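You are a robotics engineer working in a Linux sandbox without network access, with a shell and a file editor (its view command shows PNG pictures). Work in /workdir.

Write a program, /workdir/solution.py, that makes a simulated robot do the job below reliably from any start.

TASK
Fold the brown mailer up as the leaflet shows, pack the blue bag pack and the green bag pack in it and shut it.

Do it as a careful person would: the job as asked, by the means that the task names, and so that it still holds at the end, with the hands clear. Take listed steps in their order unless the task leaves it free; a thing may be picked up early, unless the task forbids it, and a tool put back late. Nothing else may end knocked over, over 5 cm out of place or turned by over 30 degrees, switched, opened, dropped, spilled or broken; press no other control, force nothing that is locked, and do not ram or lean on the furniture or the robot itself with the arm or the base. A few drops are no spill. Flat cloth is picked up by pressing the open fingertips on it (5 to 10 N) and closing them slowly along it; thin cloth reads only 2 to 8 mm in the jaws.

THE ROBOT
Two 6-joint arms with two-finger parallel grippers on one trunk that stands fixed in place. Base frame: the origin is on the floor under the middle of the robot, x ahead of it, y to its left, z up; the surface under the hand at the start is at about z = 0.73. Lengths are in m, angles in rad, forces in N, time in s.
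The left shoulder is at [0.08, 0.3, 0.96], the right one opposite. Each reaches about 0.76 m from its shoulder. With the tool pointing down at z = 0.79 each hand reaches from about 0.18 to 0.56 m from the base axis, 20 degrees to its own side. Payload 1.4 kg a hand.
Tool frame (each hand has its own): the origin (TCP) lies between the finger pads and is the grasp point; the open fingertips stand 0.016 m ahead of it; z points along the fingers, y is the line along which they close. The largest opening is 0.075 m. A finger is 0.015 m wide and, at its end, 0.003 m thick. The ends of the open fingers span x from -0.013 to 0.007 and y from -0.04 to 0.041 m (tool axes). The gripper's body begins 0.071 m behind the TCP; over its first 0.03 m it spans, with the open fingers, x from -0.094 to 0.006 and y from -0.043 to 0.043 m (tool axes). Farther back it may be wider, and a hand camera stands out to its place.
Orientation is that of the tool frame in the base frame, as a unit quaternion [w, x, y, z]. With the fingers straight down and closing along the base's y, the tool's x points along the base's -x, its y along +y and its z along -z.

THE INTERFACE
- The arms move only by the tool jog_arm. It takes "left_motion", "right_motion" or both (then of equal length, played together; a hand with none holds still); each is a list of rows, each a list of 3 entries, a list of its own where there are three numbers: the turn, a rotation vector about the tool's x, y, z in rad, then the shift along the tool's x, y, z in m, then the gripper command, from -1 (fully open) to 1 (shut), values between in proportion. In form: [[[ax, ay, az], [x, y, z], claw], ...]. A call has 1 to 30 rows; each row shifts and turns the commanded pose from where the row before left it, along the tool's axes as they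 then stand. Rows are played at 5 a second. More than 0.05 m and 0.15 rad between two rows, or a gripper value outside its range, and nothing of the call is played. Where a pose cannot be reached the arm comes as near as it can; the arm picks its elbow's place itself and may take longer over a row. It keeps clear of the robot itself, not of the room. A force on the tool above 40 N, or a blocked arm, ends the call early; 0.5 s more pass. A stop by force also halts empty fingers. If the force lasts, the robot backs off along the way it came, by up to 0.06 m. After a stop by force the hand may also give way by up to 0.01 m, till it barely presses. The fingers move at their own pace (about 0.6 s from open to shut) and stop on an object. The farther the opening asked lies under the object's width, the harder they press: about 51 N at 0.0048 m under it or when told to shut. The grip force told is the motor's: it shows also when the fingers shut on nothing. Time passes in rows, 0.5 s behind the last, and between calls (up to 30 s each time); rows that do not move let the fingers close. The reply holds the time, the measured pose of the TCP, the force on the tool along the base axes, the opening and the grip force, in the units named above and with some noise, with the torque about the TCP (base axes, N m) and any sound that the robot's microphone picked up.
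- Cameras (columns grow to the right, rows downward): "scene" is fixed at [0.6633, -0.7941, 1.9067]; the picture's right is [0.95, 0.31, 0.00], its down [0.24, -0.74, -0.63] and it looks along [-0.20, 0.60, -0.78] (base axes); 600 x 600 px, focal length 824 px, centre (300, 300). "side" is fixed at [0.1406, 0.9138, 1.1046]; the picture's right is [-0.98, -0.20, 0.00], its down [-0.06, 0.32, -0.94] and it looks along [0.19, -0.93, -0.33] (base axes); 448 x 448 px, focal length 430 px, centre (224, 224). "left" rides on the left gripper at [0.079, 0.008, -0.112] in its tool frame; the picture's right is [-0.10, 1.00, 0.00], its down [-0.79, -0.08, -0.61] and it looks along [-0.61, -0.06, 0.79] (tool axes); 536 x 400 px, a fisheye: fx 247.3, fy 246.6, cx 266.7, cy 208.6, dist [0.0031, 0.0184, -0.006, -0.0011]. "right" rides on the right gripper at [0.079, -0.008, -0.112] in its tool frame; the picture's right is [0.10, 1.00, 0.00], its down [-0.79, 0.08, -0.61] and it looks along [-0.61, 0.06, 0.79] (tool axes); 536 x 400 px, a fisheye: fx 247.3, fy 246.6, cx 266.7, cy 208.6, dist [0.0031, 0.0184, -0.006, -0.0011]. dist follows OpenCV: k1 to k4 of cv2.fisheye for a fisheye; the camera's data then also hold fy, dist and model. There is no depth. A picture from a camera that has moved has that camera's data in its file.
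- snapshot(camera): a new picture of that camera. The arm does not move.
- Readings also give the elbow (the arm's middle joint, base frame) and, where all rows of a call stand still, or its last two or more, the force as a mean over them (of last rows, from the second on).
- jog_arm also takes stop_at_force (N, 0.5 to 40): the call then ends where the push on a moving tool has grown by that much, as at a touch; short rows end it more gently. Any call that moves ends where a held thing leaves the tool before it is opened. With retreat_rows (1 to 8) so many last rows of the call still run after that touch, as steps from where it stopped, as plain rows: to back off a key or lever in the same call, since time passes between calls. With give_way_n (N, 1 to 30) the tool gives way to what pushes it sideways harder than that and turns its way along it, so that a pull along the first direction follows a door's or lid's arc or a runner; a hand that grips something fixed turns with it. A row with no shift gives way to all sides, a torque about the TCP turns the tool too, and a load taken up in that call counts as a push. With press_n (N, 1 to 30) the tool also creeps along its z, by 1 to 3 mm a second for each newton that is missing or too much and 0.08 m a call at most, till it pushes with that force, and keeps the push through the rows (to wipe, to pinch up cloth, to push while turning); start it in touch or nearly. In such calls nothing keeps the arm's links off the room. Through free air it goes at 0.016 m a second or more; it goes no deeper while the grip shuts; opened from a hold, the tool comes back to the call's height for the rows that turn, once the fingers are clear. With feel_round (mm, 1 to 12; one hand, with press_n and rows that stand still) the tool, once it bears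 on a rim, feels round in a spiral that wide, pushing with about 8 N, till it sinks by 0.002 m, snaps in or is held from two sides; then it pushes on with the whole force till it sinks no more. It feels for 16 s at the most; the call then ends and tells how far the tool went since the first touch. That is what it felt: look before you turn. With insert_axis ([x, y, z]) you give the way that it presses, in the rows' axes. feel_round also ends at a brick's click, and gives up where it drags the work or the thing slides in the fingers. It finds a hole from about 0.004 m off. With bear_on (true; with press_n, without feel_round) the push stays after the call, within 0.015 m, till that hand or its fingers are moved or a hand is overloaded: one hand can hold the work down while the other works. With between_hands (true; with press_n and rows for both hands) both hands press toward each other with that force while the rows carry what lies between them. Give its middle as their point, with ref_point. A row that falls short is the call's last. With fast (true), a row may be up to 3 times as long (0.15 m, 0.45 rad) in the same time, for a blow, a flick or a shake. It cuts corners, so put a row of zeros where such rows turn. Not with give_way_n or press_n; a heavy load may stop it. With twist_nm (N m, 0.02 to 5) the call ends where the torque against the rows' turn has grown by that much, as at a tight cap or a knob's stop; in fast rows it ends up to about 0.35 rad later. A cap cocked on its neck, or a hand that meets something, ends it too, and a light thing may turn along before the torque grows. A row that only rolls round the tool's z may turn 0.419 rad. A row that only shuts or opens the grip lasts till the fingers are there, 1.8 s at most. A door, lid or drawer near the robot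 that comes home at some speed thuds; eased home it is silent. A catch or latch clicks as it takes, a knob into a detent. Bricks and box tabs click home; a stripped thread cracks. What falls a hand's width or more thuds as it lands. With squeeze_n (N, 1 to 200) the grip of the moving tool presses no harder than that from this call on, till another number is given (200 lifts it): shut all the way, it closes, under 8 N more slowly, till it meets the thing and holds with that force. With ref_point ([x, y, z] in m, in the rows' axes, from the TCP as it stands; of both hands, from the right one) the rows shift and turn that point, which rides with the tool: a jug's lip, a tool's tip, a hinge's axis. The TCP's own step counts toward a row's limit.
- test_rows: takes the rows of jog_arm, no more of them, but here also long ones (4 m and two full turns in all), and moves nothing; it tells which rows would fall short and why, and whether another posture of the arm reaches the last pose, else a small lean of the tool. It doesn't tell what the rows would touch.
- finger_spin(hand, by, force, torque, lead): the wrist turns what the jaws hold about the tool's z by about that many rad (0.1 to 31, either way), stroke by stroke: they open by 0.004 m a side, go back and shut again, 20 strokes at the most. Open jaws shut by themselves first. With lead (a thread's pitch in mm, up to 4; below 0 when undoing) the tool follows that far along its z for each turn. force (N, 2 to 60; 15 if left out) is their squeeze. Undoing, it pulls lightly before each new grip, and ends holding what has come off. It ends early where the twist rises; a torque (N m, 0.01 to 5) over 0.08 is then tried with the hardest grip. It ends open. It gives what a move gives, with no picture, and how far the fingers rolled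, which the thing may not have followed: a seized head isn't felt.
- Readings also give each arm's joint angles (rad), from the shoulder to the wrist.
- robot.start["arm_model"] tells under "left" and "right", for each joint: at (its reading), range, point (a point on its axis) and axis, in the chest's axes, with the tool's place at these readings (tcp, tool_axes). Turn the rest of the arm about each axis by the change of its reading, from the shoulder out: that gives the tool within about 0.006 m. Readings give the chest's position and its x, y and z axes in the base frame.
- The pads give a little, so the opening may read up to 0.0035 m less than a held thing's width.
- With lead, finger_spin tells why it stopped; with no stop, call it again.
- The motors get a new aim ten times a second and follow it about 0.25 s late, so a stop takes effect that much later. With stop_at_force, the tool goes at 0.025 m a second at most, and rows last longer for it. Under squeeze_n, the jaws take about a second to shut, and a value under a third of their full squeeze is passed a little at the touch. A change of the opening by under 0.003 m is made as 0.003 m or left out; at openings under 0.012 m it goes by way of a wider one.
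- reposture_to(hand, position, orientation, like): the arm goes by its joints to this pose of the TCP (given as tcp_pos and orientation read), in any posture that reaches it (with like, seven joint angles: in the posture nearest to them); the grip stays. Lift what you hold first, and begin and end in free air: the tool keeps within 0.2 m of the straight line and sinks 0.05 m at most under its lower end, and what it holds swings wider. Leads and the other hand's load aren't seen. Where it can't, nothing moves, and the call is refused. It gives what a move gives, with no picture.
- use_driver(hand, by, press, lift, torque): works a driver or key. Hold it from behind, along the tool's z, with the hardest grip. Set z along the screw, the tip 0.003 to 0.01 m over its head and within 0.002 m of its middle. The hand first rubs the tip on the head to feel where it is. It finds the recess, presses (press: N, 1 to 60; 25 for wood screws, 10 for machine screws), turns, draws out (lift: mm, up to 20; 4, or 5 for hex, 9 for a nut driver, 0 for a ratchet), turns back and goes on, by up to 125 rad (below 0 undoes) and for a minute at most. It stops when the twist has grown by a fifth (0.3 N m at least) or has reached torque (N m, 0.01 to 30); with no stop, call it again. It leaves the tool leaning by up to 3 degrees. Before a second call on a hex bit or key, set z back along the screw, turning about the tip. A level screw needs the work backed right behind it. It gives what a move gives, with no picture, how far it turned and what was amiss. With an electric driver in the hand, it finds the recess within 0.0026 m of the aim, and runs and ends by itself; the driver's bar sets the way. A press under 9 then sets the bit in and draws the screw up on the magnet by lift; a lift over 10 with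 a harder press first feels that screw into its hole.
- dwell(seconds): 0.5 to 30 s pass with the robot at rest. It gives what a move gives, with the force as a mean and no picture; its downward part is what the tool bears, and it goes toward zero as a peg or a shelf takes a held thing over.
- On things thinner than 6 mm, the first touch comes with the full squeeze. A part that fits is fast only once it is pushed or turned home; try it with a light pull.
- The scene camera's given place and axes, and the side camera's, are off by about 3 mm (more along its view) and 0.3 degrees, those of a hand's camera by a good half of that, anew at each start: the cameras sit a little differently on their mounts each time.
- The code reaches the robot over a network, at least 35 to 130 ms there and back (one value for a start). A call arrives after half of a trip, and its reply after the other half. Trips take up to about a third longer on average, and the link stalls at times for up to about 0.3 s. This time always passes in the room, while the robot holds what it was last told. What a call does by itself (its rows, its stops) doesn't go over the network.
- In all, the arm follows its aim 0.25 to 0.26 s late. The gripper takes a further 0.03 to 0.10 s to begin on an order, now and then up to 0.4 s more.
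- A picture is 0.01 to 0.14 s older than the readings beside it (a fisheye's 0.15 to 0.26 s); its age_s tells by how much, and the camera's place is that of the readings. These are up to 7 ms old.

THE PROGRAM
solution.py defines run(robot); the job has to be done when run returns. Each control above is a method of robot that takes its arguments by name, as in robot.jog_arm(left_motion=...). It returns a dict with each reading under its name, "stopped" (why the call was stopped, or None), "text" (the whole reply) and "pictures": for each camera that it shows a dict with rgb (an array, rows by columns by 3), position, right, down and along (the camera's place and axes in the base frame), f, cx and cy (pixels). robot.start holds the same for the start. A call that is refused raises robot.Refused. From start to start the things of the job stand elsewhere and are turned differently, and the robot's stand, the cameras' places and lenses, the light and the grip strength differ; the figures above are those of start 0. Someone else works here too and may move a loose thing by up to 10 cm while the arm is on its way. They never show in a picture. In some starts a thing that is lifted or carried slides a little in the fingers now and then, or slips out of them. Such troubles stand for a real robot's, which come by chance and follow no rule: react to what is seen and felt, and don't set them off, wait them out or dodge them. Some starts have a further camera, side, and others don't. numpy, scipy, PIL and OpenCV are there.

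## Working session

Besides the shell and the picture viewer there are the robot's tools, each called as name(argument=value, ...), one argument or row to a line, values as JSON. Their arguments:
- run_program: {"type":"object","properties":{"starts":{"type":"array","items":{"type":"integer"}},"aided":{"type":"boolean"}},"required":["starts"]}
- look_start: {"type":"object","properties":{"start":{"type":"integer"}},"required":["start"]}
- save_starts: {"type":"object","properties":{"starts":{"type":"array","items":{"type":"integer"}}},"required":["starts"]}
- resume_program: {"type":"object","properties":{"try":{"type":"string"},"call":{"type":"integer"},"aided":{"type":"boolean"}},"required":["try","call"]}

Start 0 reads:
time_s: 0.0
left_tcp_pos: [0.3241, 0.2978, 0.9848]
left_orientation: [0.003, 0.003, 1.0, -0.001]
left_wrist_force: [-0.3, 0.8, 0.4]
left_ft_torque: [0.02, 0.01, -0.04]
left_grip_width: 0.0751
left_finger_force: 0.0
left_joint angles: [0.007, 0.131, 0.0, 1.665, 1.34, 1.569, 0.0]
left_elbow: [0.115, 0.2998, 1.2219]
right_tcp_pos: [0.3699, -0.4534, 0.9425]
right_orientation: [0.003, 0.005, 1.0, -0.008]
right_wrist_force: [-0.5, 0.6, -1.2]
right_ft_torque: [0.02, 0.0, 0.03]
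right_grip_width: 0.0751
right_finger_force: 0.0
right_joint angles: [-0.405, 0.435, 0.0, 1.442, 1.253, 1.581, -0.394]
right_elbow: [0.181, -0.3521, 1.199]
chest position: [0.0001, 0.0001, 0.9601]
chest axes: [[1.0, -0.0002, 0.0], [0.0002, 1.0, 0.0], [0.0, 0.0, 1.0]]
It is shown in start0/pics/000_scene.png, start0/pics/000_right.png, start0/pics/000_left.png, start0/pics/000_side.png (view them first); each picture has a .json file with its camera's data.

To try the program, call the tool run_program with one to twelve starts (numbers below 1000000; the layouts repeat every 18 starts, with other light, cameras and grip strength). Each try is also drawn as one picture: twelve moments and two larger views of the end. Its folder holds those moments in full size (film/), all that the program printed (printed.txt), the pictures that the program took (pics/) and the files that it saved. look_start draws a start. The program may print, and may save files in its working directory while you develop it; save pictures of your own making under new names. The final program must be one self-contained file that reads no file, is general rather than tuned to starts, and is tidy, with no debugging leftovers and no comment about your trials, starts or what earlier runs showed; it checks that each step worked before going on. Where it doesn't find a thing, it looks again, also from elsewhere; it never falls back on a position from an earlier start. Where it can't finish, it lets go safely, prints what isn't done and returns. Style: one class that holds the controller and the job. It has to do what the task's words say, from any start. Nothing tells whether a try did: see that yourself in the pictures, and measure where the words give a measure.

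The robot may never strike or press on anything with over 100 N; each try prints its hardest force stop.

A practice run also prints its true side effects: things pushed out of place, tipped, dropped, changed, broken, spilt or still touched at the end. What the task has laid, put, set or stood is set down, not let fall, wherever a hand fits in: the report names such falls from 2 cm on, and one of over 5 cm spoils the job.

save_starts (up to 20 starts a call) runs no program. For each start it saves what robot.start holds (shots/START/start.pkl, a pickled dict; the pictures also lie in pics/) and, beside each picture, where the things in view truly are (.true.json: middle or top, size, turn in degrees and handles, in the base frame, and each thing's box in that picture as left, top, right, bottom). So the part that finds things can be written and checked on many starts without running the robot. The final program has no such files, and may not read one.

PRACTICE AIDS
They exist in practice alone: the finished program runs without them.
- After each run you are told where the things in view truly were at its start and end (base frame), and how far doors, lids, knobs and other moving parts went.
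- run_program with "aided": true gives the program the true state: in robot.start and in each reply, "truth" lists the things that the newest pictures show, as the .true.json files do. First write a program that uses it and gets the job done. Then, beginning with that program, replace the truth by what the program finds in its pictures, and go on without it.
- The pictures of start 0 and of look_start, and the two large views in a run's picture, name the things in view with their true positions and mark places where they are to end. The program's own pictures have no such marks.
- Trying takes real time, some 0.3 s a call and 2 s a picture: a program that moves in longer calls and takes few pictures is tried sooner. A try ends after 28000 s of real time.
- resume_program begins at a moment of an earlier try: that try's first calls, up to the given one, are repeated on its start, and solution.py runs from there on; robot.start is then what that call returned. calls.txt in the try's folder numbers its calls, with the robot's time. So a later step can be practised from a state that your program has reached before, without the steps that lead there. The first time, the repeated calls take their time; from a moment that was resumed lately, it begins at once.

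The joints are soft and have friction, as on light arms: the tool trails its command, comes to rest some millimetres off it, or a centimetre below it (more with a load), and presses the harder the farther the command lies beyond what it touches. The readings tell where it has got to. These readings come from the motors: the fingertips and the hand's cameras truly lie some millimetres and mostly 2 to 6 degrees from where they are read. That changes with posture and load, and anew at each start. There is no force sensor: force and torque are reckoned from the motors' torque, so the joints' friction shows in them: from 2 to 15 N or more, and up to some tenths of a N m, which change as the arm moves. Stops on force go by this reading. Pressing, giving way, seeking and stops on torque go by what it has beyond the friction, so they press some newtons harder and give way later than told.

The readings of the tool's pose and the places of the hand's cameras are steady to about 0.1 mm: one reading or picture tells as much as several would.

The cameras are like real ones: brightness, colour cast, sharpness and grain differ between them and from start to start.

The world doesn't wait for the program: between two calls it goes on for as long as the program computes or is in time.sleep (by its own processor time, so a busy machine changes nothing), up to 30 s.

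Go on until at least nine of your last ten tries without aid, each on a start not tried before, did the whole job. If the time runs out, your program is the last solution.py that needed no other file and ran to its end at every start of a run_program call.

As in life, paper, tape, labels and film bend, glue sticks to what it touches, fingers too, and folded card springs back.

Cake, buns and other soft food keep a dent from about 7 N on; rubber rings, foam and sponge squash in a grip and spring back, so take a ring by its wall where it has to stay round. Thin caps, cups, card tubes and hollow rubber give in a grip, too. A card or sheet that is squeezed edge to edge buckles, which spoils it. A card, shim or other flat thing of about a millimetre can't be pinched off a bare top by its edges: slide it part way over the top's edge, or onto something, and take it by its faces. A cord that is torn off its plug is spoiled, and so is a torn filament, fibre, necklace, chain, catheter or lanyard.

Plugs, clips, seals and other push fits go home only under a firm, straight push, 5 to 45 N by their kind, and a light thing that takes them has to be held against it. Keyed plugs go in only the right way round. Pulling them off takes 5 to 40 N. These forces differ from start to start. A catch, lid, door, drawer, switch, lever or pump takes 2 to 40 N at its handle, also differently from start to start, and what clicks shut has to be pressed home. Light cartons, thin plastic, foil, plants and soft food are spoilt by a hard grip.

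```bash
cd /workdir; ls -laR . | head -60; nproc; free -g; python3 -V; pip list 2>/dev/null
```

```text
.:
total 16
drwxr-xr-x  4 agent agent 4096 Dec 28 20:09 .
drwxr-xr-x 22 root  root  4096 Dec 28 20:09 ..
drwxr-xr-x  2 agent agent 4096 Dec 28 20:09 pics
drwxr-xr-x  3 agent agent 4096 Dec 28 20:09 start0

./pics:
total 8
drwxr-xr-x 2 agent agent 4096 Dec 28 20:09 .
drwxr-xr-x 4 agent agent 4096 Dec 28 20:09 ..

./start0:
total 12
drwxr-xr-x 3 agent agent 4096 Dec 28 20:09 .
drwxr-xr-x 4 agent agent 4096 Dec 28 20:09 ..
drwxr-xr-x 2 agent agent 4096 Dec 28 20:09 pics

./start0/pics:
total 1444
drwxr-xr-x 2 agent agent   4096 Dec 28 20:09 .
drwxr-xr-x 3 agent agent   4096 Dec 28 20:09 ..
-rw-r--r-- 1 agent agent    276 Jan  1  1970 000_left.json
-rw-r--r-- 1 agent agent 285705 Jan  1  1970 000_left.png
-rw-r--r-- 1 agent agent    276 Jan  1  1970 000_right.json
-rw-r--r-- 1 agent agent 281258 Jan  1  1970 000_right.png
-rw-r--r-- 1 agent agent    198 Jan  1  1970 000_scene.json
-rw-r--r-- 1 agent agent 621688 Jan  1  1970 000_scene.png
-rw-r--r-- 1 agent agent    197 Jan  1  1970 000_side.json
-rw-r--r-- 1 agent agent 261778 Jan  1  1970 000_side.png
2
               total        used        free      shared  buff/cache   available
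Mem:               3           0           3           0           0           3
Swap:              0           0           0
Python 3.13.15
```

View /workdir/start0/pics/000_scene.png

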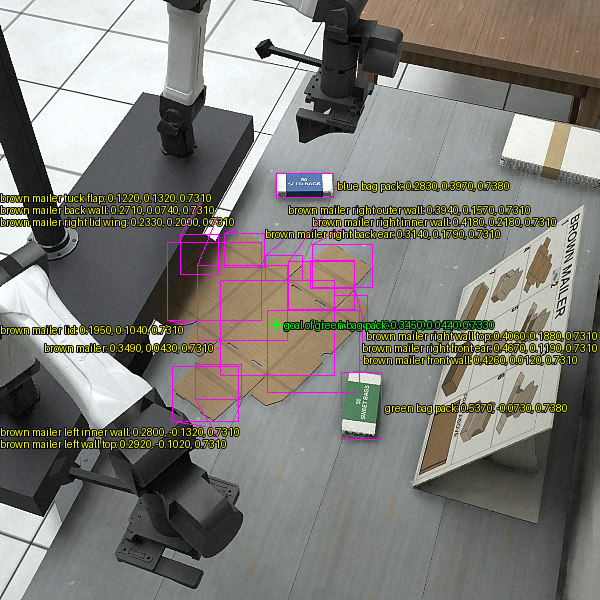

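View /workdir/start0/pics/000_right.png

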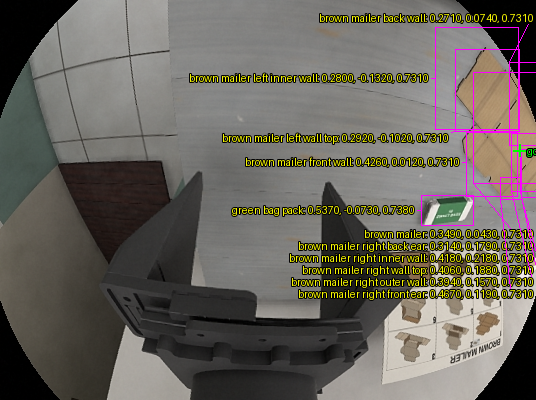

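View /workdir/start0/pics/000_left.png

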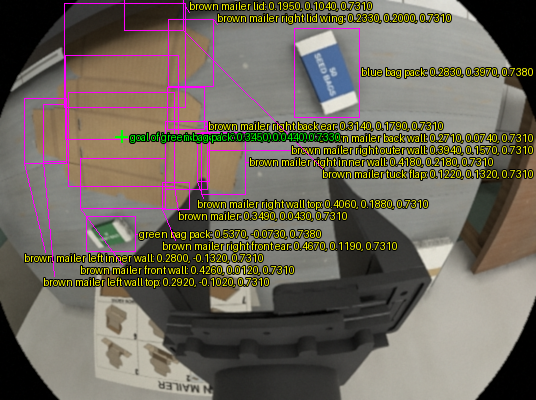

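View /workdir/start0/pics/000_side.png

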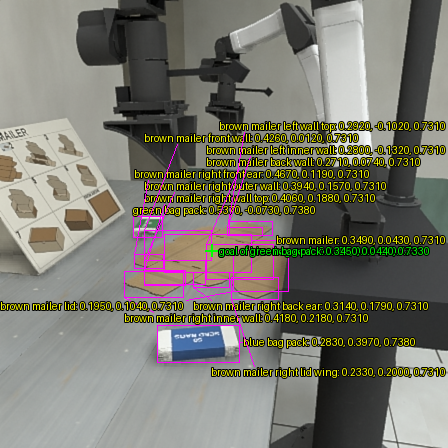

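save_starts(
  starts=[0,1,2,3,4,5,6,7,8,9,10,11,12,13,14,15,16,17],
)

```text
shots/0: start.pkl, pics/000_scene.true.json, pics/000_right.true.json, pics/000_left.true.json, pics/000_side.true.json
shots/1: start.pkl, pics/000_scene.true.json, pics/000_right.true.json, pics/000_left.true.json, pics/000_side.true.json
shots/2: start.pkl, pics/000_scene.true.json, pics/000_right.true.json, pics/000_left.true.json, pics/000_side.true.json
shots/3: start.pkl, pics/000_scene.true.json, pics/000_right.true.json, pics/000_left.true.json, pics/000_side.true.json
shots/4: start.pkl, pics/000_scene.true.json, pics/000_right.true.json, pics/000_left.true.json, pics/000_side.true.json
shots/5: start.pkl, pics/000_scene.true.json, pics/000_right.true.json, pics/000_left.true.json, pics/000_side.true.json
shots/6: start.pkl, pics/000_scene.true.json, pics/000_right.true.json, pics/000_left.true.json, pics/000_side.true.json
shots/7: start.pkl, pics/000_scene.true.json, pics/000_right.true.json, pics/000_left.true.json, pics/000_side.true.json
shots/8: start.pkl, pics/000_scene.true.json, pics/000_right.true.json, pics/000_left.true.json, pics/000_side.true.json
shots/9: start.pkl, pics/000_scene.true.json, pics/000_right.true.json, pics/000_left.true.json, pics/000_side.true.json
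shots/10: start.pkl, pics/000_scene.true.json, pics/000_right.true.json, pics/000_left.true.json, pics/000_side.true.json
shots/11: start.pkl, pics/000_scene.true.json, pics/000_right.true.json, pics/000_left.true.json, pics/000_side.true.json
shots/12: start.pkl, pics/000_scene.true.json, pics/000_right.true.json, pics/000_left.true.json, pics/000_side.true.json
shots/13: start.pkl, pics/000_scene.true.json, pics/000_right.true.json, pics/000_left.true.json, pics/000_side.true.json
shots/14: start.pkl, pics/000_scene.true.json, pics/000_right.true.json, pics/000_left.true.json, pics/000_side.true.json
shots/15: start.pkl, pics/000_scene.true.json, pics/000_right.true.json, pics/000_left.true.json, pics/000_side.true.json
shots/16: start.pkl, pics/000_scene.true.json, pics/000_right.true.json, pics/000_left.true.json, pics/000_side.true.json
shots/17: start.pkl, pics/000_scene.true.json, pics/000_right.true.json, pics/000_left.true.json, pics/000_side.true.json
```

```bash
cd /workdir; cat start0/pics/*.json; python3 -c "
import numpy, scipy, cv2, PIL; print(numpy.__version__, scipy.__version__, cv2.__version__, PIL.__version__)
import importlib
for m in ['matplotlib','mujoco','skimage','sklearn','torch','numba']:
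    try: importlib.import_module(m); print(m,'ok')
    except Exception as e: print(m,'no')
"
```

```text
{"position": [0.2445, 0.3056, 1.0957], "right": [0.1033, 0.9947, -0.0013], "down": [0.7835, -0.0806, 0.6162], "along": [0.6128, -0.0646, -0.7876], "f": 247.3, "cx": 266.7, "cy": 208.6, "fy": 246.6, "dist": [0.0031, 0.0184, -0.006, -0.0011], "model": "fisheye", "age_s": 0.229}{"position": [0.2903, -0.4589, 1.0544], "right": [-0.0867, 0.9961, -0.0151], "down": [0.7836, 0.0776, 0.6163], "along": [0.6151, 0.0416, -0.7873], "f": 247.3, "cx": 266.7, "cy": 208.6, "fy": 246.6, "dist": [0.0031, 0.0184, -0.006, -0.0011], "model": "fisheye", "age_s": 0.198}{"position": [0.6633, -0.7941, 1.9067], "right": [0.9503, 0.3113, 0.0], "down": [0.2421, -0.7392, -0.6285], "along": [-0.1956, 0.5973, -0.7778], "f": 824.2, "cx": 300.0, "cy": 300.0, "age_s": 0.103}{"position": [0.1406, 0.9138, 1.1046], "right": [-0.9806, -0.1961, 0.0], "down": [-0.0642, 0.321, -0.9449], "along": [0.1853, -0.9266, -0.3273], "f": 430.1, "cx": 224.0, "cy": 224.0, "age_s": 0.08}2.3.5 1.16.1 4.12.0 12.3.0
matplotlib no
mujoco ok
skimage no
sklearn no
torch no
numba no
```

```bash
cd /workdir; ls shots/0 shots/0/pics pics; cat shots/0/pics/000_scene.true.json; python3 -c "
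import pickle
d=pickle.load(open('shots/0/start.pkl','rb'))
for k,v in d.items():
    if k!='pictures': print(k, v)
for k,v in d['pictures'].items(): print(k, {a:(b if a!='rgb' else b.shape) for a,b in v.items()})
"
```

```text
pics:

shots/0:
pics
start.pkl

shots/0/pics:
000_left.json
000_left.png
000_left.true.json
000_right.json
000_right.png
000_right.true.json
000_scene.json
000_scene.png
000_scene.true.json
000_side.json
000_side.png
000_side.true.json
{"time_s": 0.0, "things": [{"name": "brown mailer", "centre": [0.349, 0.043, 0.731], "size": [0.186, 0.108, 0.003], "yaw": 68.0, "tilt": 0, "foot_top_z": [0.73, 0.733], "box": [220, 280, 334, 375]}, {"name": "blue bag pack", "centre": [0.283, 0.397, 0.738], "size": [0.115, 0.055, 0.017], "yaw": 19.0, "tilt": 0, "foot_top_z": [0.73, 0.747], "box": [276, 173, 333, 197]}, {"name": "brown mailer inside", "top": [0.345, 0.044, 0.733], "size": [0.142, 0.081], "yaw": 68.0}, {"name": "green bag pack", "centre": [0.537, -0.073, 0.738], "size": [0.115, 0.055, 0.017], "yaw": 99.0, "tilt": 0, "foot_top_z": [0.73, 0.747], "box": [341, 372, 381, 439]}, {"name": "brown mailer right back ear", "centre": [0.314, 0.179, 0.731], "handles": [[0.325, 0.194, 0.731]], "moves": "turns", "axis": [0.93, -0.37, 0.0], "pivot": [0.304, 0.158, 0.731], "now": 0.0, "shut_open": [90.0, 0.0], "box": [265, 255, 302, 280]}, {"name": "brown mailer right inner wall", "centre": [0.418, 0.218, 0.731], "handles": [[0.426, 0.238, 0.731]], "moves": "turns", "axis": [0.93, -0.37, 0.0], "pivot": [0.407, 0.191, 0.731], "now": 0.0, "shut_open": [90.0, 0.0], "box": [312, 244, 372, 287]}, {"name": "brown mailer right lid wing", "centre": [0.233, 0.2, 0.731], "handles": [[0.23, 0.223, 0.731]], "moves": "turns", "axis": [0.93, -0.37, 0.0], "pivot": [0.227, 0.179, 0.731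], "now": 0.0, "shut_open": [90.0, 0.0], "box": [224, 233, 264, 267]}, {"name": "brown mailer right wall top", "centre": [0.406, 0.188, 0.731], "moves": "turns", "axis": [0.93, -0.37, 0.0], "pivot": [0.405, 0.185, 0.731], "now": 0.0, "shut_open": [90.0, 0.0], "box": [310, 260, 354, 288]}, {"name": "brown mailer right outer wall", "centre": [0.394, 0.157, 0.731], "moves": "turns", "axis": [0.93, -0.37, 0.0], "pivot": [0.383, 0.13, 0.731], "now": -0.0, "shut_open": [90.0, 0.0], "box": [288, 261, 354, 309]}, {"name": "brown mailer right front ear", "centre": [0.467, 0.119, 0.731], "handles": [[0.47, 0.137, 0.731]], "moves": "turns", "axis": [0.93, -0.37, 0.0], "pivot": [0.46, 0.096, 0.731], "now": -0.0, "shut_open": [90.0, 0.0], "box": [334, 295, 367, 326]}, {"name": "brown mailer back wall", "centre": [0.271, 0.074, 0.731], "moves": "turns", "axis": [0.37, 0.93, 0.0], "pivot": [0.299, 0.063, 0.731], "now": -0.0, "shut_open": [90.0, 0.0], "box": [197, 265, 287, 340]}, {"name": "brown mailer lid", "centre": [0.195, 0.104, 0.731], "moves": "turns", "axis": [0.37, 0.93, 0.0], "pivot": [0.244, 0.084, 0.731], "now": -0.0, "shut_open": [90.0, 0.0], "box": [167, 242, 261, 320]}, {"name": "brown mailer tuck flap", "centre": [0.122, 0.132, 0.731], "handles": [[0.106, 0.139, 0.731]], "moves": "turns", "axis": [0.37, 0.93, 0.0], "pivot": [0.147, 0.123, 0.731], "now": -0.0, "shut_open": [90.0, 0.0], "box": [180, 234, 218, 274]}, {"name": "brown mailer left inner wall", "centre": [0.28, -0.132, 0.731], "handles": [[0.272, -0.152, 0.731]], "moves": "turns", "axis": [-0.93, 0.37, 0.0], "pivot": [0.291, -0.105, 0.731], "now": 0.0, "shut_open": [90.0, 0.0], "box": [172, 366, 238, 421]}, {"name": "brown mailer front wall", "centre": [0.426, 0.012, 0.731], "moves": "turns", "axis": [-0.37, -0.93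, 0.0], "pivot": [0.399, 0.023, 0.731], "now": 0.0, "shut_open": [90.0, 0.0], "box": [267, 310, 359, 392]}, {"name": "brown mailer left wall top", "centre": [0.292, -0.102, 0.731], "moves": "turns", "axis": [-0.93, 0.37, 0.0], "pivot": [0.293, -0.099, 0.731], "now": 0.0, "shut_open": [90.0, 0.0], "box": [195, 364, 241, 399]}]}stopped None
text time_s: 0.0
left_tcp_pos: [0.3241, 0.2978, 0.9848]
left_orientation: [0.003, 0.003, 1.0, -0.001]
left_wrist_force: [-0.3, 0.8, 0.4]
left_ft_torque: [0.02, 0.01, -0.04]
left_grip_width: 0.0751
left_finger_force: 0.0
left_joint angles: [0.007, 0.131, 0.0, 1.665, 1.34, 1.569, 0.0]
left_elbow: [0.115, 0.2998, 1.2219]
right_tcp_pos: [0.3699, -0.4534, 0.9425]
right_orientation: [0.003, 0.005, 1.0, -0.008]
right_wrist_force: [-0.5, 0.6, -1.2]
right_ft_torque: [0.02, 0.0, 0.03]
right_grip_width: 0.0751
right_finger_force: 0.0
right_joint angles: [-0.405, 0.435, 0.0, 1.442, 1.253, 1.581, -0.394]
right_elbow: [0.181, -0.3521, 1.199]
chest position: [0.0001, 0.0001, 0.9601]
chest axes: [[1.0, -0.0002, 0.0], [0.0002, 1.0, 0.0], [0.0, 0.0, 1.0]]
time_s 0.0
left_tcp_pos [0.3241, 0.2978, 0.9848]
left_orientation [0.003, 0.003, 1.0, -0.001]
left_wrist_force [-0.3, 0.8, 0.4]
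left_ft_torque [0.02, 0.01, -0.04]
left_grip_width 0.0751
left_finger_force 0.0
left_joint angles [0.007, 0.131, 0.0, 1.665, 1.34, 1.569, 0.0]
left_elbow [0.115, 0.2998, 1.2219]
right_tcp_pos [0.3699, -0.4534, 0.9425]
right_orientation [0.003, 0.005, 1.0, -0.008]
right_wrist_force [-0.5, 0.6, -1.2]
right_ft_torque [0.02, 0.0, 0.03]
right_grip_width 0.0751
right_finger_force 0.0
right_joint angles [-0.405, 0.435, 0.0, 1.442, 1.253, 1.581, -0.394]
right_elbow [0.181, -0.3521, 1.199]
chest position [0.0001, 0.0001, 0.9601]
chest axes [[1.0, -0.0002, 0.0], [0.0002, 1.0, 0.0], [0.0, 0.0, 1.0]]
arm_model {'left': {'at': [0.00628, 0.13142, 0.0, 1.66435, 1.34006, 1.5687, 0.0007], 'range': [[-2.58309, 3.01942], [-1.53589, 2.05949], [0.0, 0.0], [0.03491, 3.05433], [-1.53589, 1.53589], [0.03491, 3.10669], [-2.05949, 2.05949]], 'point': [[0.06, 0.3, -0.0409], [0.08, 0.2998, 0.0], [0.08, 0.2998, 0.0], [0.1146, 0.2996, 0.2617], [0.3668, 0.298, 0.2655], [0.4067, 0.2978, 0.1918], [0.3674, 0.298, 0.1562]], 'axis': [[0.0, 0.0, -1.0], [0.0063, 1.0, 0.0], [0.0, 0.0, 0.0], [0.0063, 1.0, 0.0], [0.0063, 1.0, 0.0], [1.0, -0.0063, 0.0057], [-0.0056, 0.0021, 1.0]], 'slides': [False, False, False, False, False, False, False], 'tcp': [0.3242, 0.298, 0.025], 'tool_axes': [[-1.0, 0.0056, -0.0057], [0.0056, 1.0, -0.002], [0.0056, -0.0021, -1.0]]}, 'right': {'at': [-0.40544, 0.43494, 0.0, 1.44112, 1.25315, 1.58197, -0.39462], 'range': [[-2.58309, 3.01942], [-1.53589, 2.05949], [0.0, 0.0], [0.03491, 3.05433], [-1.53589, 1.53589], [0.03491, 3.10669], [-2.05949, 2.05949]], 'point': [[0.06, -0.3, -0.0409], [0.0784, -0.3079, 0.0], [0.0784, -0.3079, 0.0], [0.1806, -0.3517, 0.2394], [0.4119, -0.451, 0.223], [0.449, -0.467, 0.1495], [0.413, -0.4519, 0.1137]], 'axis': [[0.0, 0.0, 1.0], [0.3944, 0.9189, 0.0], [0.0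, 0.0, 0.0], [0.3944, 0.9189, 0.0], [0.3944, 0.9189, 0.0], [-0.9189, 0.3944, -0.0124], [0.007, -0.0152, -0.9999]], 'slides': [False, False, False, False, False, False, False], 'tcp': [0.3699, -0.4534, -0.0176], 'tool_axes': [[-0.9999, 0.0108, -0.0072], [0.0109, 0.9998, -0.0151], [0.007, -0.0152, -0.9999]]}}
scene {'position': array([ 0.6633, -0.7941,  1.9067]), 'right': array([0.9503, 0.3113, 0.    ]), 'down': array([ 0.2421, -0.7392, -0.6285]), 'along': array([-0.1956,  0.5973, -0.7778]), 'f': 824.2, 'cx': 300.0, 'cy': 300.0, 'age_s': 0.103, 'rgb': (600, 600, 3)}
right {'position': array([ 0.2903, -0.4589,  1.0544]), 'right': array([-0.0867,  0.9961, -0.0151]), 'down': array([0.7836, 0.0776, 0.6163]), 'along': array([ 0.6151,  0.0416, -0.7873]), 'f': 247.3, 'cx': 266.7, 'cy': 208.6, 'fy': 246.6, 'dist': array([ 0.0031,  0.0184, -0.006 , -0.0011]), 'model': 'fisheye', 'age_s': 0.198, 'rgb': (400, 536, 3)}
left {'position': array([0.2445, 0.3056, 1.0957]), 'right': array([ 0.1033,  0.9947, -0.0013]), 'down': array([ 0.7835, -0.0806,  0.6162]), 'along': array([ 0.6128, -0.0646, -0.7876]), 'f': 247.3, 'cx': 266.7, 'cy': 208.6, 'fy': 246.6, 'dist': array([ 0.0031,  0.0184, -0.006 , -0.0011]), 'model': 'fisheye', 'age_s': 0.229, 'rgb': (400, 536, 3)}
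side {'position': array([0.1406, 0.9138, 1.1046]), 'right': array([-0.9806, -0.1961,  0.    ]), 'down': array([-0.0642,  0.321 , -0.9449]), 'along': array([ 0.1853, -0.9266, -0.3273]), 'f': 430.1, 'cx': 224.0, 'cy': 224.0, 'age_s': 0.08, 'rgb': (448, 448, 3)}
```

```bash
cd /workdir; mkdir -p v; cat > mont.py <<'E'
import sys,cv2,numpy as np,pickle
def mont(ims,cols,size=None):
    if size: ims=[cv2.resize(i,size,interpolation=cv2.INTER_AREA) for i in ims]
    h=max(i.shape[0] for i in ims); w=max(i.shape[1] for i in ims)
    rows=(len(ims)+cols-1)//cols
    o=np.zeros((rows*h,cols*w,3),np.uint8)
    for k,i in enumerate(ims):
        o[k//cols*h:k//cols*h+i.shape[0],k%cols*w:k%cols*w+i.shape[1]]=i
    return o
E
python3 -c "
from mont import *
for p in range(2):
  ims=[]
  for s in range(9*p,9*p+9):
    d=pickle.load(open(f'shots/{s}/start.pkl','rb'))
    im=d['pictures']['scene']['rgb'][:,:,::-1].copy()
    cv2.putText(im,str(s),(10,30),0,1,(0,0,255),2)
    ims.append(im)
  cv2.imwrite(f'v/m{p}.png',mont(ims,3))
import json
for s in range(18):
    d=pickle.load(open(f'shots/{s}/start.pkl','rb'))
    th={}
    for c in d['pictures']:
        for t in json.load(open(f'shots/{s}/pics/000_{c}.true.json'))['things']: th[t['name']]=t
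    print(s,list(d['pictures']),d['pictures']['scene']['position'],d['pictures']['scene']['f'],d['chest position'],d['left_tcp_pos'],d['right_tcp_pos'])
    for n,t in th.items():
        if 'moves' not in t: print('   ',n,t.get('centre',t.get('top')),t['size'],t['yaw'])
"
```

```text
0 ['scene', 'right', 'left', 'side'] [ 0.6633 -0.7941  1.9067] 824.2 [0.0001, 0.0001, 0.9601] [0.3241, 0.2978, 0.9848] [0.3699, -0.4534, 0.9425]
    brown mailer [0.349, 0.043, 0.731] [0.186, 0.108, 0.003] 68.0
    blue bag pack [0.283, 0.397, 0.738] [0.115, 0.055, 0.017] 19.0
    brown mailer inside [0.345, 0.044, 0.733] [0.142, 0.081] 68.0
    green bag pack [0.537, -0.073, 0.738] [0.115, 0.055, 0.017] 99.0
1 ['scene', 'right', 'left', 'side'] [0.3232 0.7204 1.8931] 824.2 [0.0002, 0.0001, 0.9602] [0.3168, 0.0986, 0.942] [0.3853, -0.2118, 0.9411]
    brown mailer [0.295, -0.028, 0.731] [0.186, 0.108, 0.003] -123.0
    blue bag pack [0.411, 0.255, 0.738] [0.115, 0.055, 0.017] 143.0
    brown mailer inside [0.299, -0.03, 0.733] [0.142, 0.081] -123.0
    green bag pack [0.487, -0.384, 0.738] [0.115, 0.055, 0.017] 65.0
2 ['scene', 'right', 'left', 'side'] [-0.4716 -1.5463  2.1067] 824.2 [-0.0, -0.0001, 0.9601] [0.277, 0.4476, 0.9781] [0.3342, -0.21, 0.9416]
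    brown mailer [0.435, -0.049, 0.731] [0.186, 0.108, 0.003] -158.0
    blue bag pack [0.552, 0.258, 0.738] [0.115, 0.055, 0.017] -71.0
    brown mailer inside [0.437, -0.052, 0.733] [0.142, 0.081] -158.0
    green bag pack [0.317, -0.287, 0.738] [0.115, 0.055, 0.017] -96.0
3 ['scene', 'right', 'left', 'side'] [0.0814 0.9943 1.554 ] 824.2 [-0.0001, 0.0, 0.9601] [0.313, 0.1215, 0.942] [0.3184, -0.5353, 0.944]
    brown mailer [0.485, -0.023, 0.731] [0.186, 0.108, 0.003] -90.0
    blue bag pack [0.484, 0.349, 0.738] [0.115, 0.055, 0.017] 135.0
    brown mailer inside [0.489, -0.023, 0.733] [0.142, 0.081] -90.0
    green bag pack [0.613, -0.371, 0.738] [0.115, 0.055, 0.017] -159.0
4 ['scene', 'right', 'left', 'side'] [ 0.8677 -1.3283  1.8377] 824.2 [0.0001, 0.0001, 0.96] [0.2559, 0.4752, 0.9935] [0.2746, -0.4534, 0.9689]
    brown mailer [0.333, -0.014, 0.731] [0.186, 0.108, 0.003] -70.0
    blue bag pack [0.328, 0.343, 0.738] [0.115, 0.055, 0.017] 163.0
    brown mailer inside [0.337, -0.013, 0.733] [0.142, 0.081] -70.0
    green bag pack [0.518, -0.204, 0.738] [0.115, 0.055, 0.017] 70.0
5 ['scene', 'right', 'left', 'side'] [0.0855 1.3648 1.8716] 824.2 [0.0, -0.0002, 0.9601] [0.3023, 0.2553, 1.0184] [0.3789, -0.4485, 0.9406]
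    brown mailer [0.353, 0.128, 0.731] [0.186, 0.108, 0.003] 142.0
    blue bag pack [0.431, 0.421, 0.738] [0.115, 0.055, 0.017] 2.0
    brown mailer inside [0.35, 0.125, 0.733] [0.142, 0.081] 142.0
    green bag pack [0.402, -0.294, 0.738] [0.115, 0.055, 0.017] 122.0
6 ['scene', 'right', 'left', 'side'] [0.1607 0.5817 1.6188] 611.3 [-0.0002, 0.0001, 0.9601] [0.2835, 0.435, 0.98] [0.3463, -0.1864, 0.942]
    brown mailer [0.421, -0.064, 0.731] [0.186, 0.108, 0.003] -150.0
    blue bag pack [0.547, 0.271, 0.738] [0.115, 0.055, 0.017] -121.0
    brown mailer inside [0.423, -0.068, 0.733] [0.142, 0.081] -150.0
    green bag pack [0.423, -0.384, 0.738] [0.115, 0.055, 0.017] -179.0
7 ['scene', 'right', 'left', 'side'] [ 0.3079 -0.7291  1.5659] 824.2 [0.0, 0.0002, 0.96] [0.3198, 0.0872, 0.9418] [0.3114, -0.539, 0.9416]
    brown mailer [0.428, -0.045, 0.731] [0.186, 0.108, 0.003] -76.0
    blue bag pack [0.487, 0.255, 0.738] [0.115, 0.055, 0.017] 167.0
    brown mailer inside [0.431, -0.044, 0.733] [0.142, 0.081] -76.0
    green bag pack [0.616, -0.266, 0.738] [0.115, 0.055, 0.017] 96.0
8 ['scene', 'right', 'left', 'side'] [ 0.2146 -0.5998  1.5204] 623.7 [-0.0002, 0.0001, 0.96] [0.2479, 0.4832, 0.9944] [0.2661, -0.0586, 0.967]
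    brown mailer [0.447, 0.058, 0.731] [0.186, 0.108, 0.003] -141.0
    blue bag pack [0.526, 0.361, 0.738] [0.115, 0.055, 0.017] -81.0
    brown mailer inside [0.45, 0.055, 0.733] [0.142, 0.081] -141.0
    green bag pack [0.437, -0.307, 0.738] [0.115, 0.055, 0.017] 57.0
9 ['scene', 'right', 'left', 'side'] [0.5617 0.6549 1.4187] 632.3 [0.0001, -0.0001, 0.9601] [0.3214, 0.0938, 0.942] [0.3575, -0.2339, 0.9413]
    brown mailer [0.533, -0.047, 0.731] [0.186, 0.108, 0.003] 47.0
    blue bag pack [0.489, 0.256, 0.738] [0.115, 0.055, 0.017] -22.0
    brown mailer inside [0.53, -0.045, 0.733] [0.142, 0.081] 47.0
    green bag pack [0.354, -0.359, 0.738] [0.115, 0.055, 0.017] 30.0
10 ['scene', 'right', 'left', 'side'] [ 0.1896 -0.5036  1.6508] 551.3 [-0.0001, 0.0001, 0.9602] [0.2964, 0.5583, 0.9414] [0.2815, -0.4345, 0.977]
    brown mailer [0.37, 0.041, 0.731] [0.186, 0.108, 0.003] -107.0
    blue bag pack [0.437, 0.379, 0.738] [0.115, 0.055, 0.017] 4.0
    brown mailer inside [0.374, 0.04, 0.733] [0.142, 0.081] -107.0
    green bag pack [0.503, -0.232, 0.738] [0.115, 0.055, 0.017] -156.0
11 ['scene', 'right', 'left', 'side'] [-0.381  -1.2215  1.7473] 824.2 [0.0, 0.0, 0.9598] [0.3432, 0.4993, 0.941] [0.344, -0.1892, 0.9416]
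    brown mailer [0.447, -0.026, 0.731] [0.186, 0.108, 0.003] -123.0
    blue bag pack [0.602, 0.293, 0.738] [0.115, 0.055, 0.017] 4.0
    brown mailer inside [0.45, -0.028, 0.733] [0.142, 0.081] -123.0
    green bag pack [0.431, -0.418, 0.738] [0.115, 0.055, 0.017] 2.0
12 ['scene', 'right', 'left', 'side'] [0.6424 0.5799 1.6458] 575.1 [0.0002, 0.0, 0.9601] [0.212, 0.5149, 0.9931] [0.2692, -0.0513, 0.9823]
    brown mailer [0.422, 0.109, 0.731] [0.186, 0.108, 0.003] 19.0
    blue bag pack [0.526, 0.44, 0.738] [0.115, 0.055, 0.017] -21.0
    brown mailer inside [0.421, 0.113, 0.733] [0.142, 0.081] 19.0
    green bag pack [0.292, -0.182, 0.738] [0.115, 0.055, 0.017] 158.0
13 ['scene', 'right', 'left', 'side'] [0.8172 0.5287 1.4895] 557.6 [-0.0001, 0.0001, 0.96] [0.327, 0.0719, 0.9424] [0.3715, -0.2628, 0.9421]
    brown mailer [0.429, -0.093, 0.731] [0.186, 0.108, 0.003] 37.0
    blue bag pack [0.465, 0.28, 0.738] [0.115, 0.055, 0.017] 61.0
    brown mailer inside [0.427, -0.09, 0.733] [0.142, 0.081] 37.0
    green bag pack [0.364, -0.437, 0.738] [0.115, 0.055, 0.017] -19.0
14 ['scene', 'right', 'left', 'side'] [ 0.1191 -0.5077  1.6922] 532.1 [0.0001, 0.0, 0.9601] [0.3165, 0.5293, 0.9429] [0.3334, -0.5169, 0.9434]
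    brown mailer [0.445, -0.003, 0.731] [0.186, 0.108, 0.003] -71.0
    blue bag pack [0.562, 0.377, 0.738] [0.115, 0.055, 0.017] 42.0
    brown mailer inside [0.449, -0.002, 0.733] [0.142, 0.081] -71.0
    green bag pack [0.608, -0.293, 0.738] [0.115, 0.055, 0.017] 153.0
15 ['scene', 'right', 'left', 'side'] [ 0.0941 -0.4999  1.6617] 824.2 [0.0001, -0.0002, 0.9599] [0.3861, 0.2251, 0.9422] [0.2776, -0.4371, 0.9848]
    brown mailer [0.39, 0.056, 0.731] [0.186, 0.108, 0.003] -104.0
    blue bag pack [0.593, 0.278, 0.738] [0.115, 0.055, 0.017] 113.0
    brown mailer inside [0.394, 0.055, 0.733] [0.142, 0.081] -104.0
    green bag pack [0.508, -0.186, 0.738] [0.115, 0.055, 0.017] 145.0
16 ['scene', 'right', 'left', 'side'] [0.248  0.4291 1.7371] 705.8 [0.0001, -0.0, 0.9601] [0.29, 0.4222, 0.9972] [0.279, -0.5686, 0.9439]
    brown mailer [0.508, -0.143, 0.731] [0.186, 0.108, 0.003] 29.0
    blue bag pack [0.609, 0.276, 0.738] [0.115, 0.055, 0.017] 138.0
    brown mailer inside [0.506, -0.139, 0.733] [0.142, 0.081] 29.0
    green bag pack [0.58, -0.358, 0.738] [0.115, 0.055, 0.017] -87.0
17 ['scene', 'right', 'left', 'side'] [ 0.0941 -0.3554  1.6959] 683.1 [0.0001, -0.0, 0.9598] [0.2934, 0.1614, 0.9996] [0.3565, -0.4755, 0.9405]
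    brown mailer [0.479, 0.06, 0.731] [0.186, 0.108, 0.003] -58.0
    blue bag pack [0.535, 0.454, 0.738] [0.115, 0.055, 0.017] -46.0
    brown mailer inside [0.483, 0.062, 0.733] [0.142, 0.081] -58.0
    green bag pack [0.481, -0.231, 0.738] [0.115, 0.055, 0.017] -61.0
```

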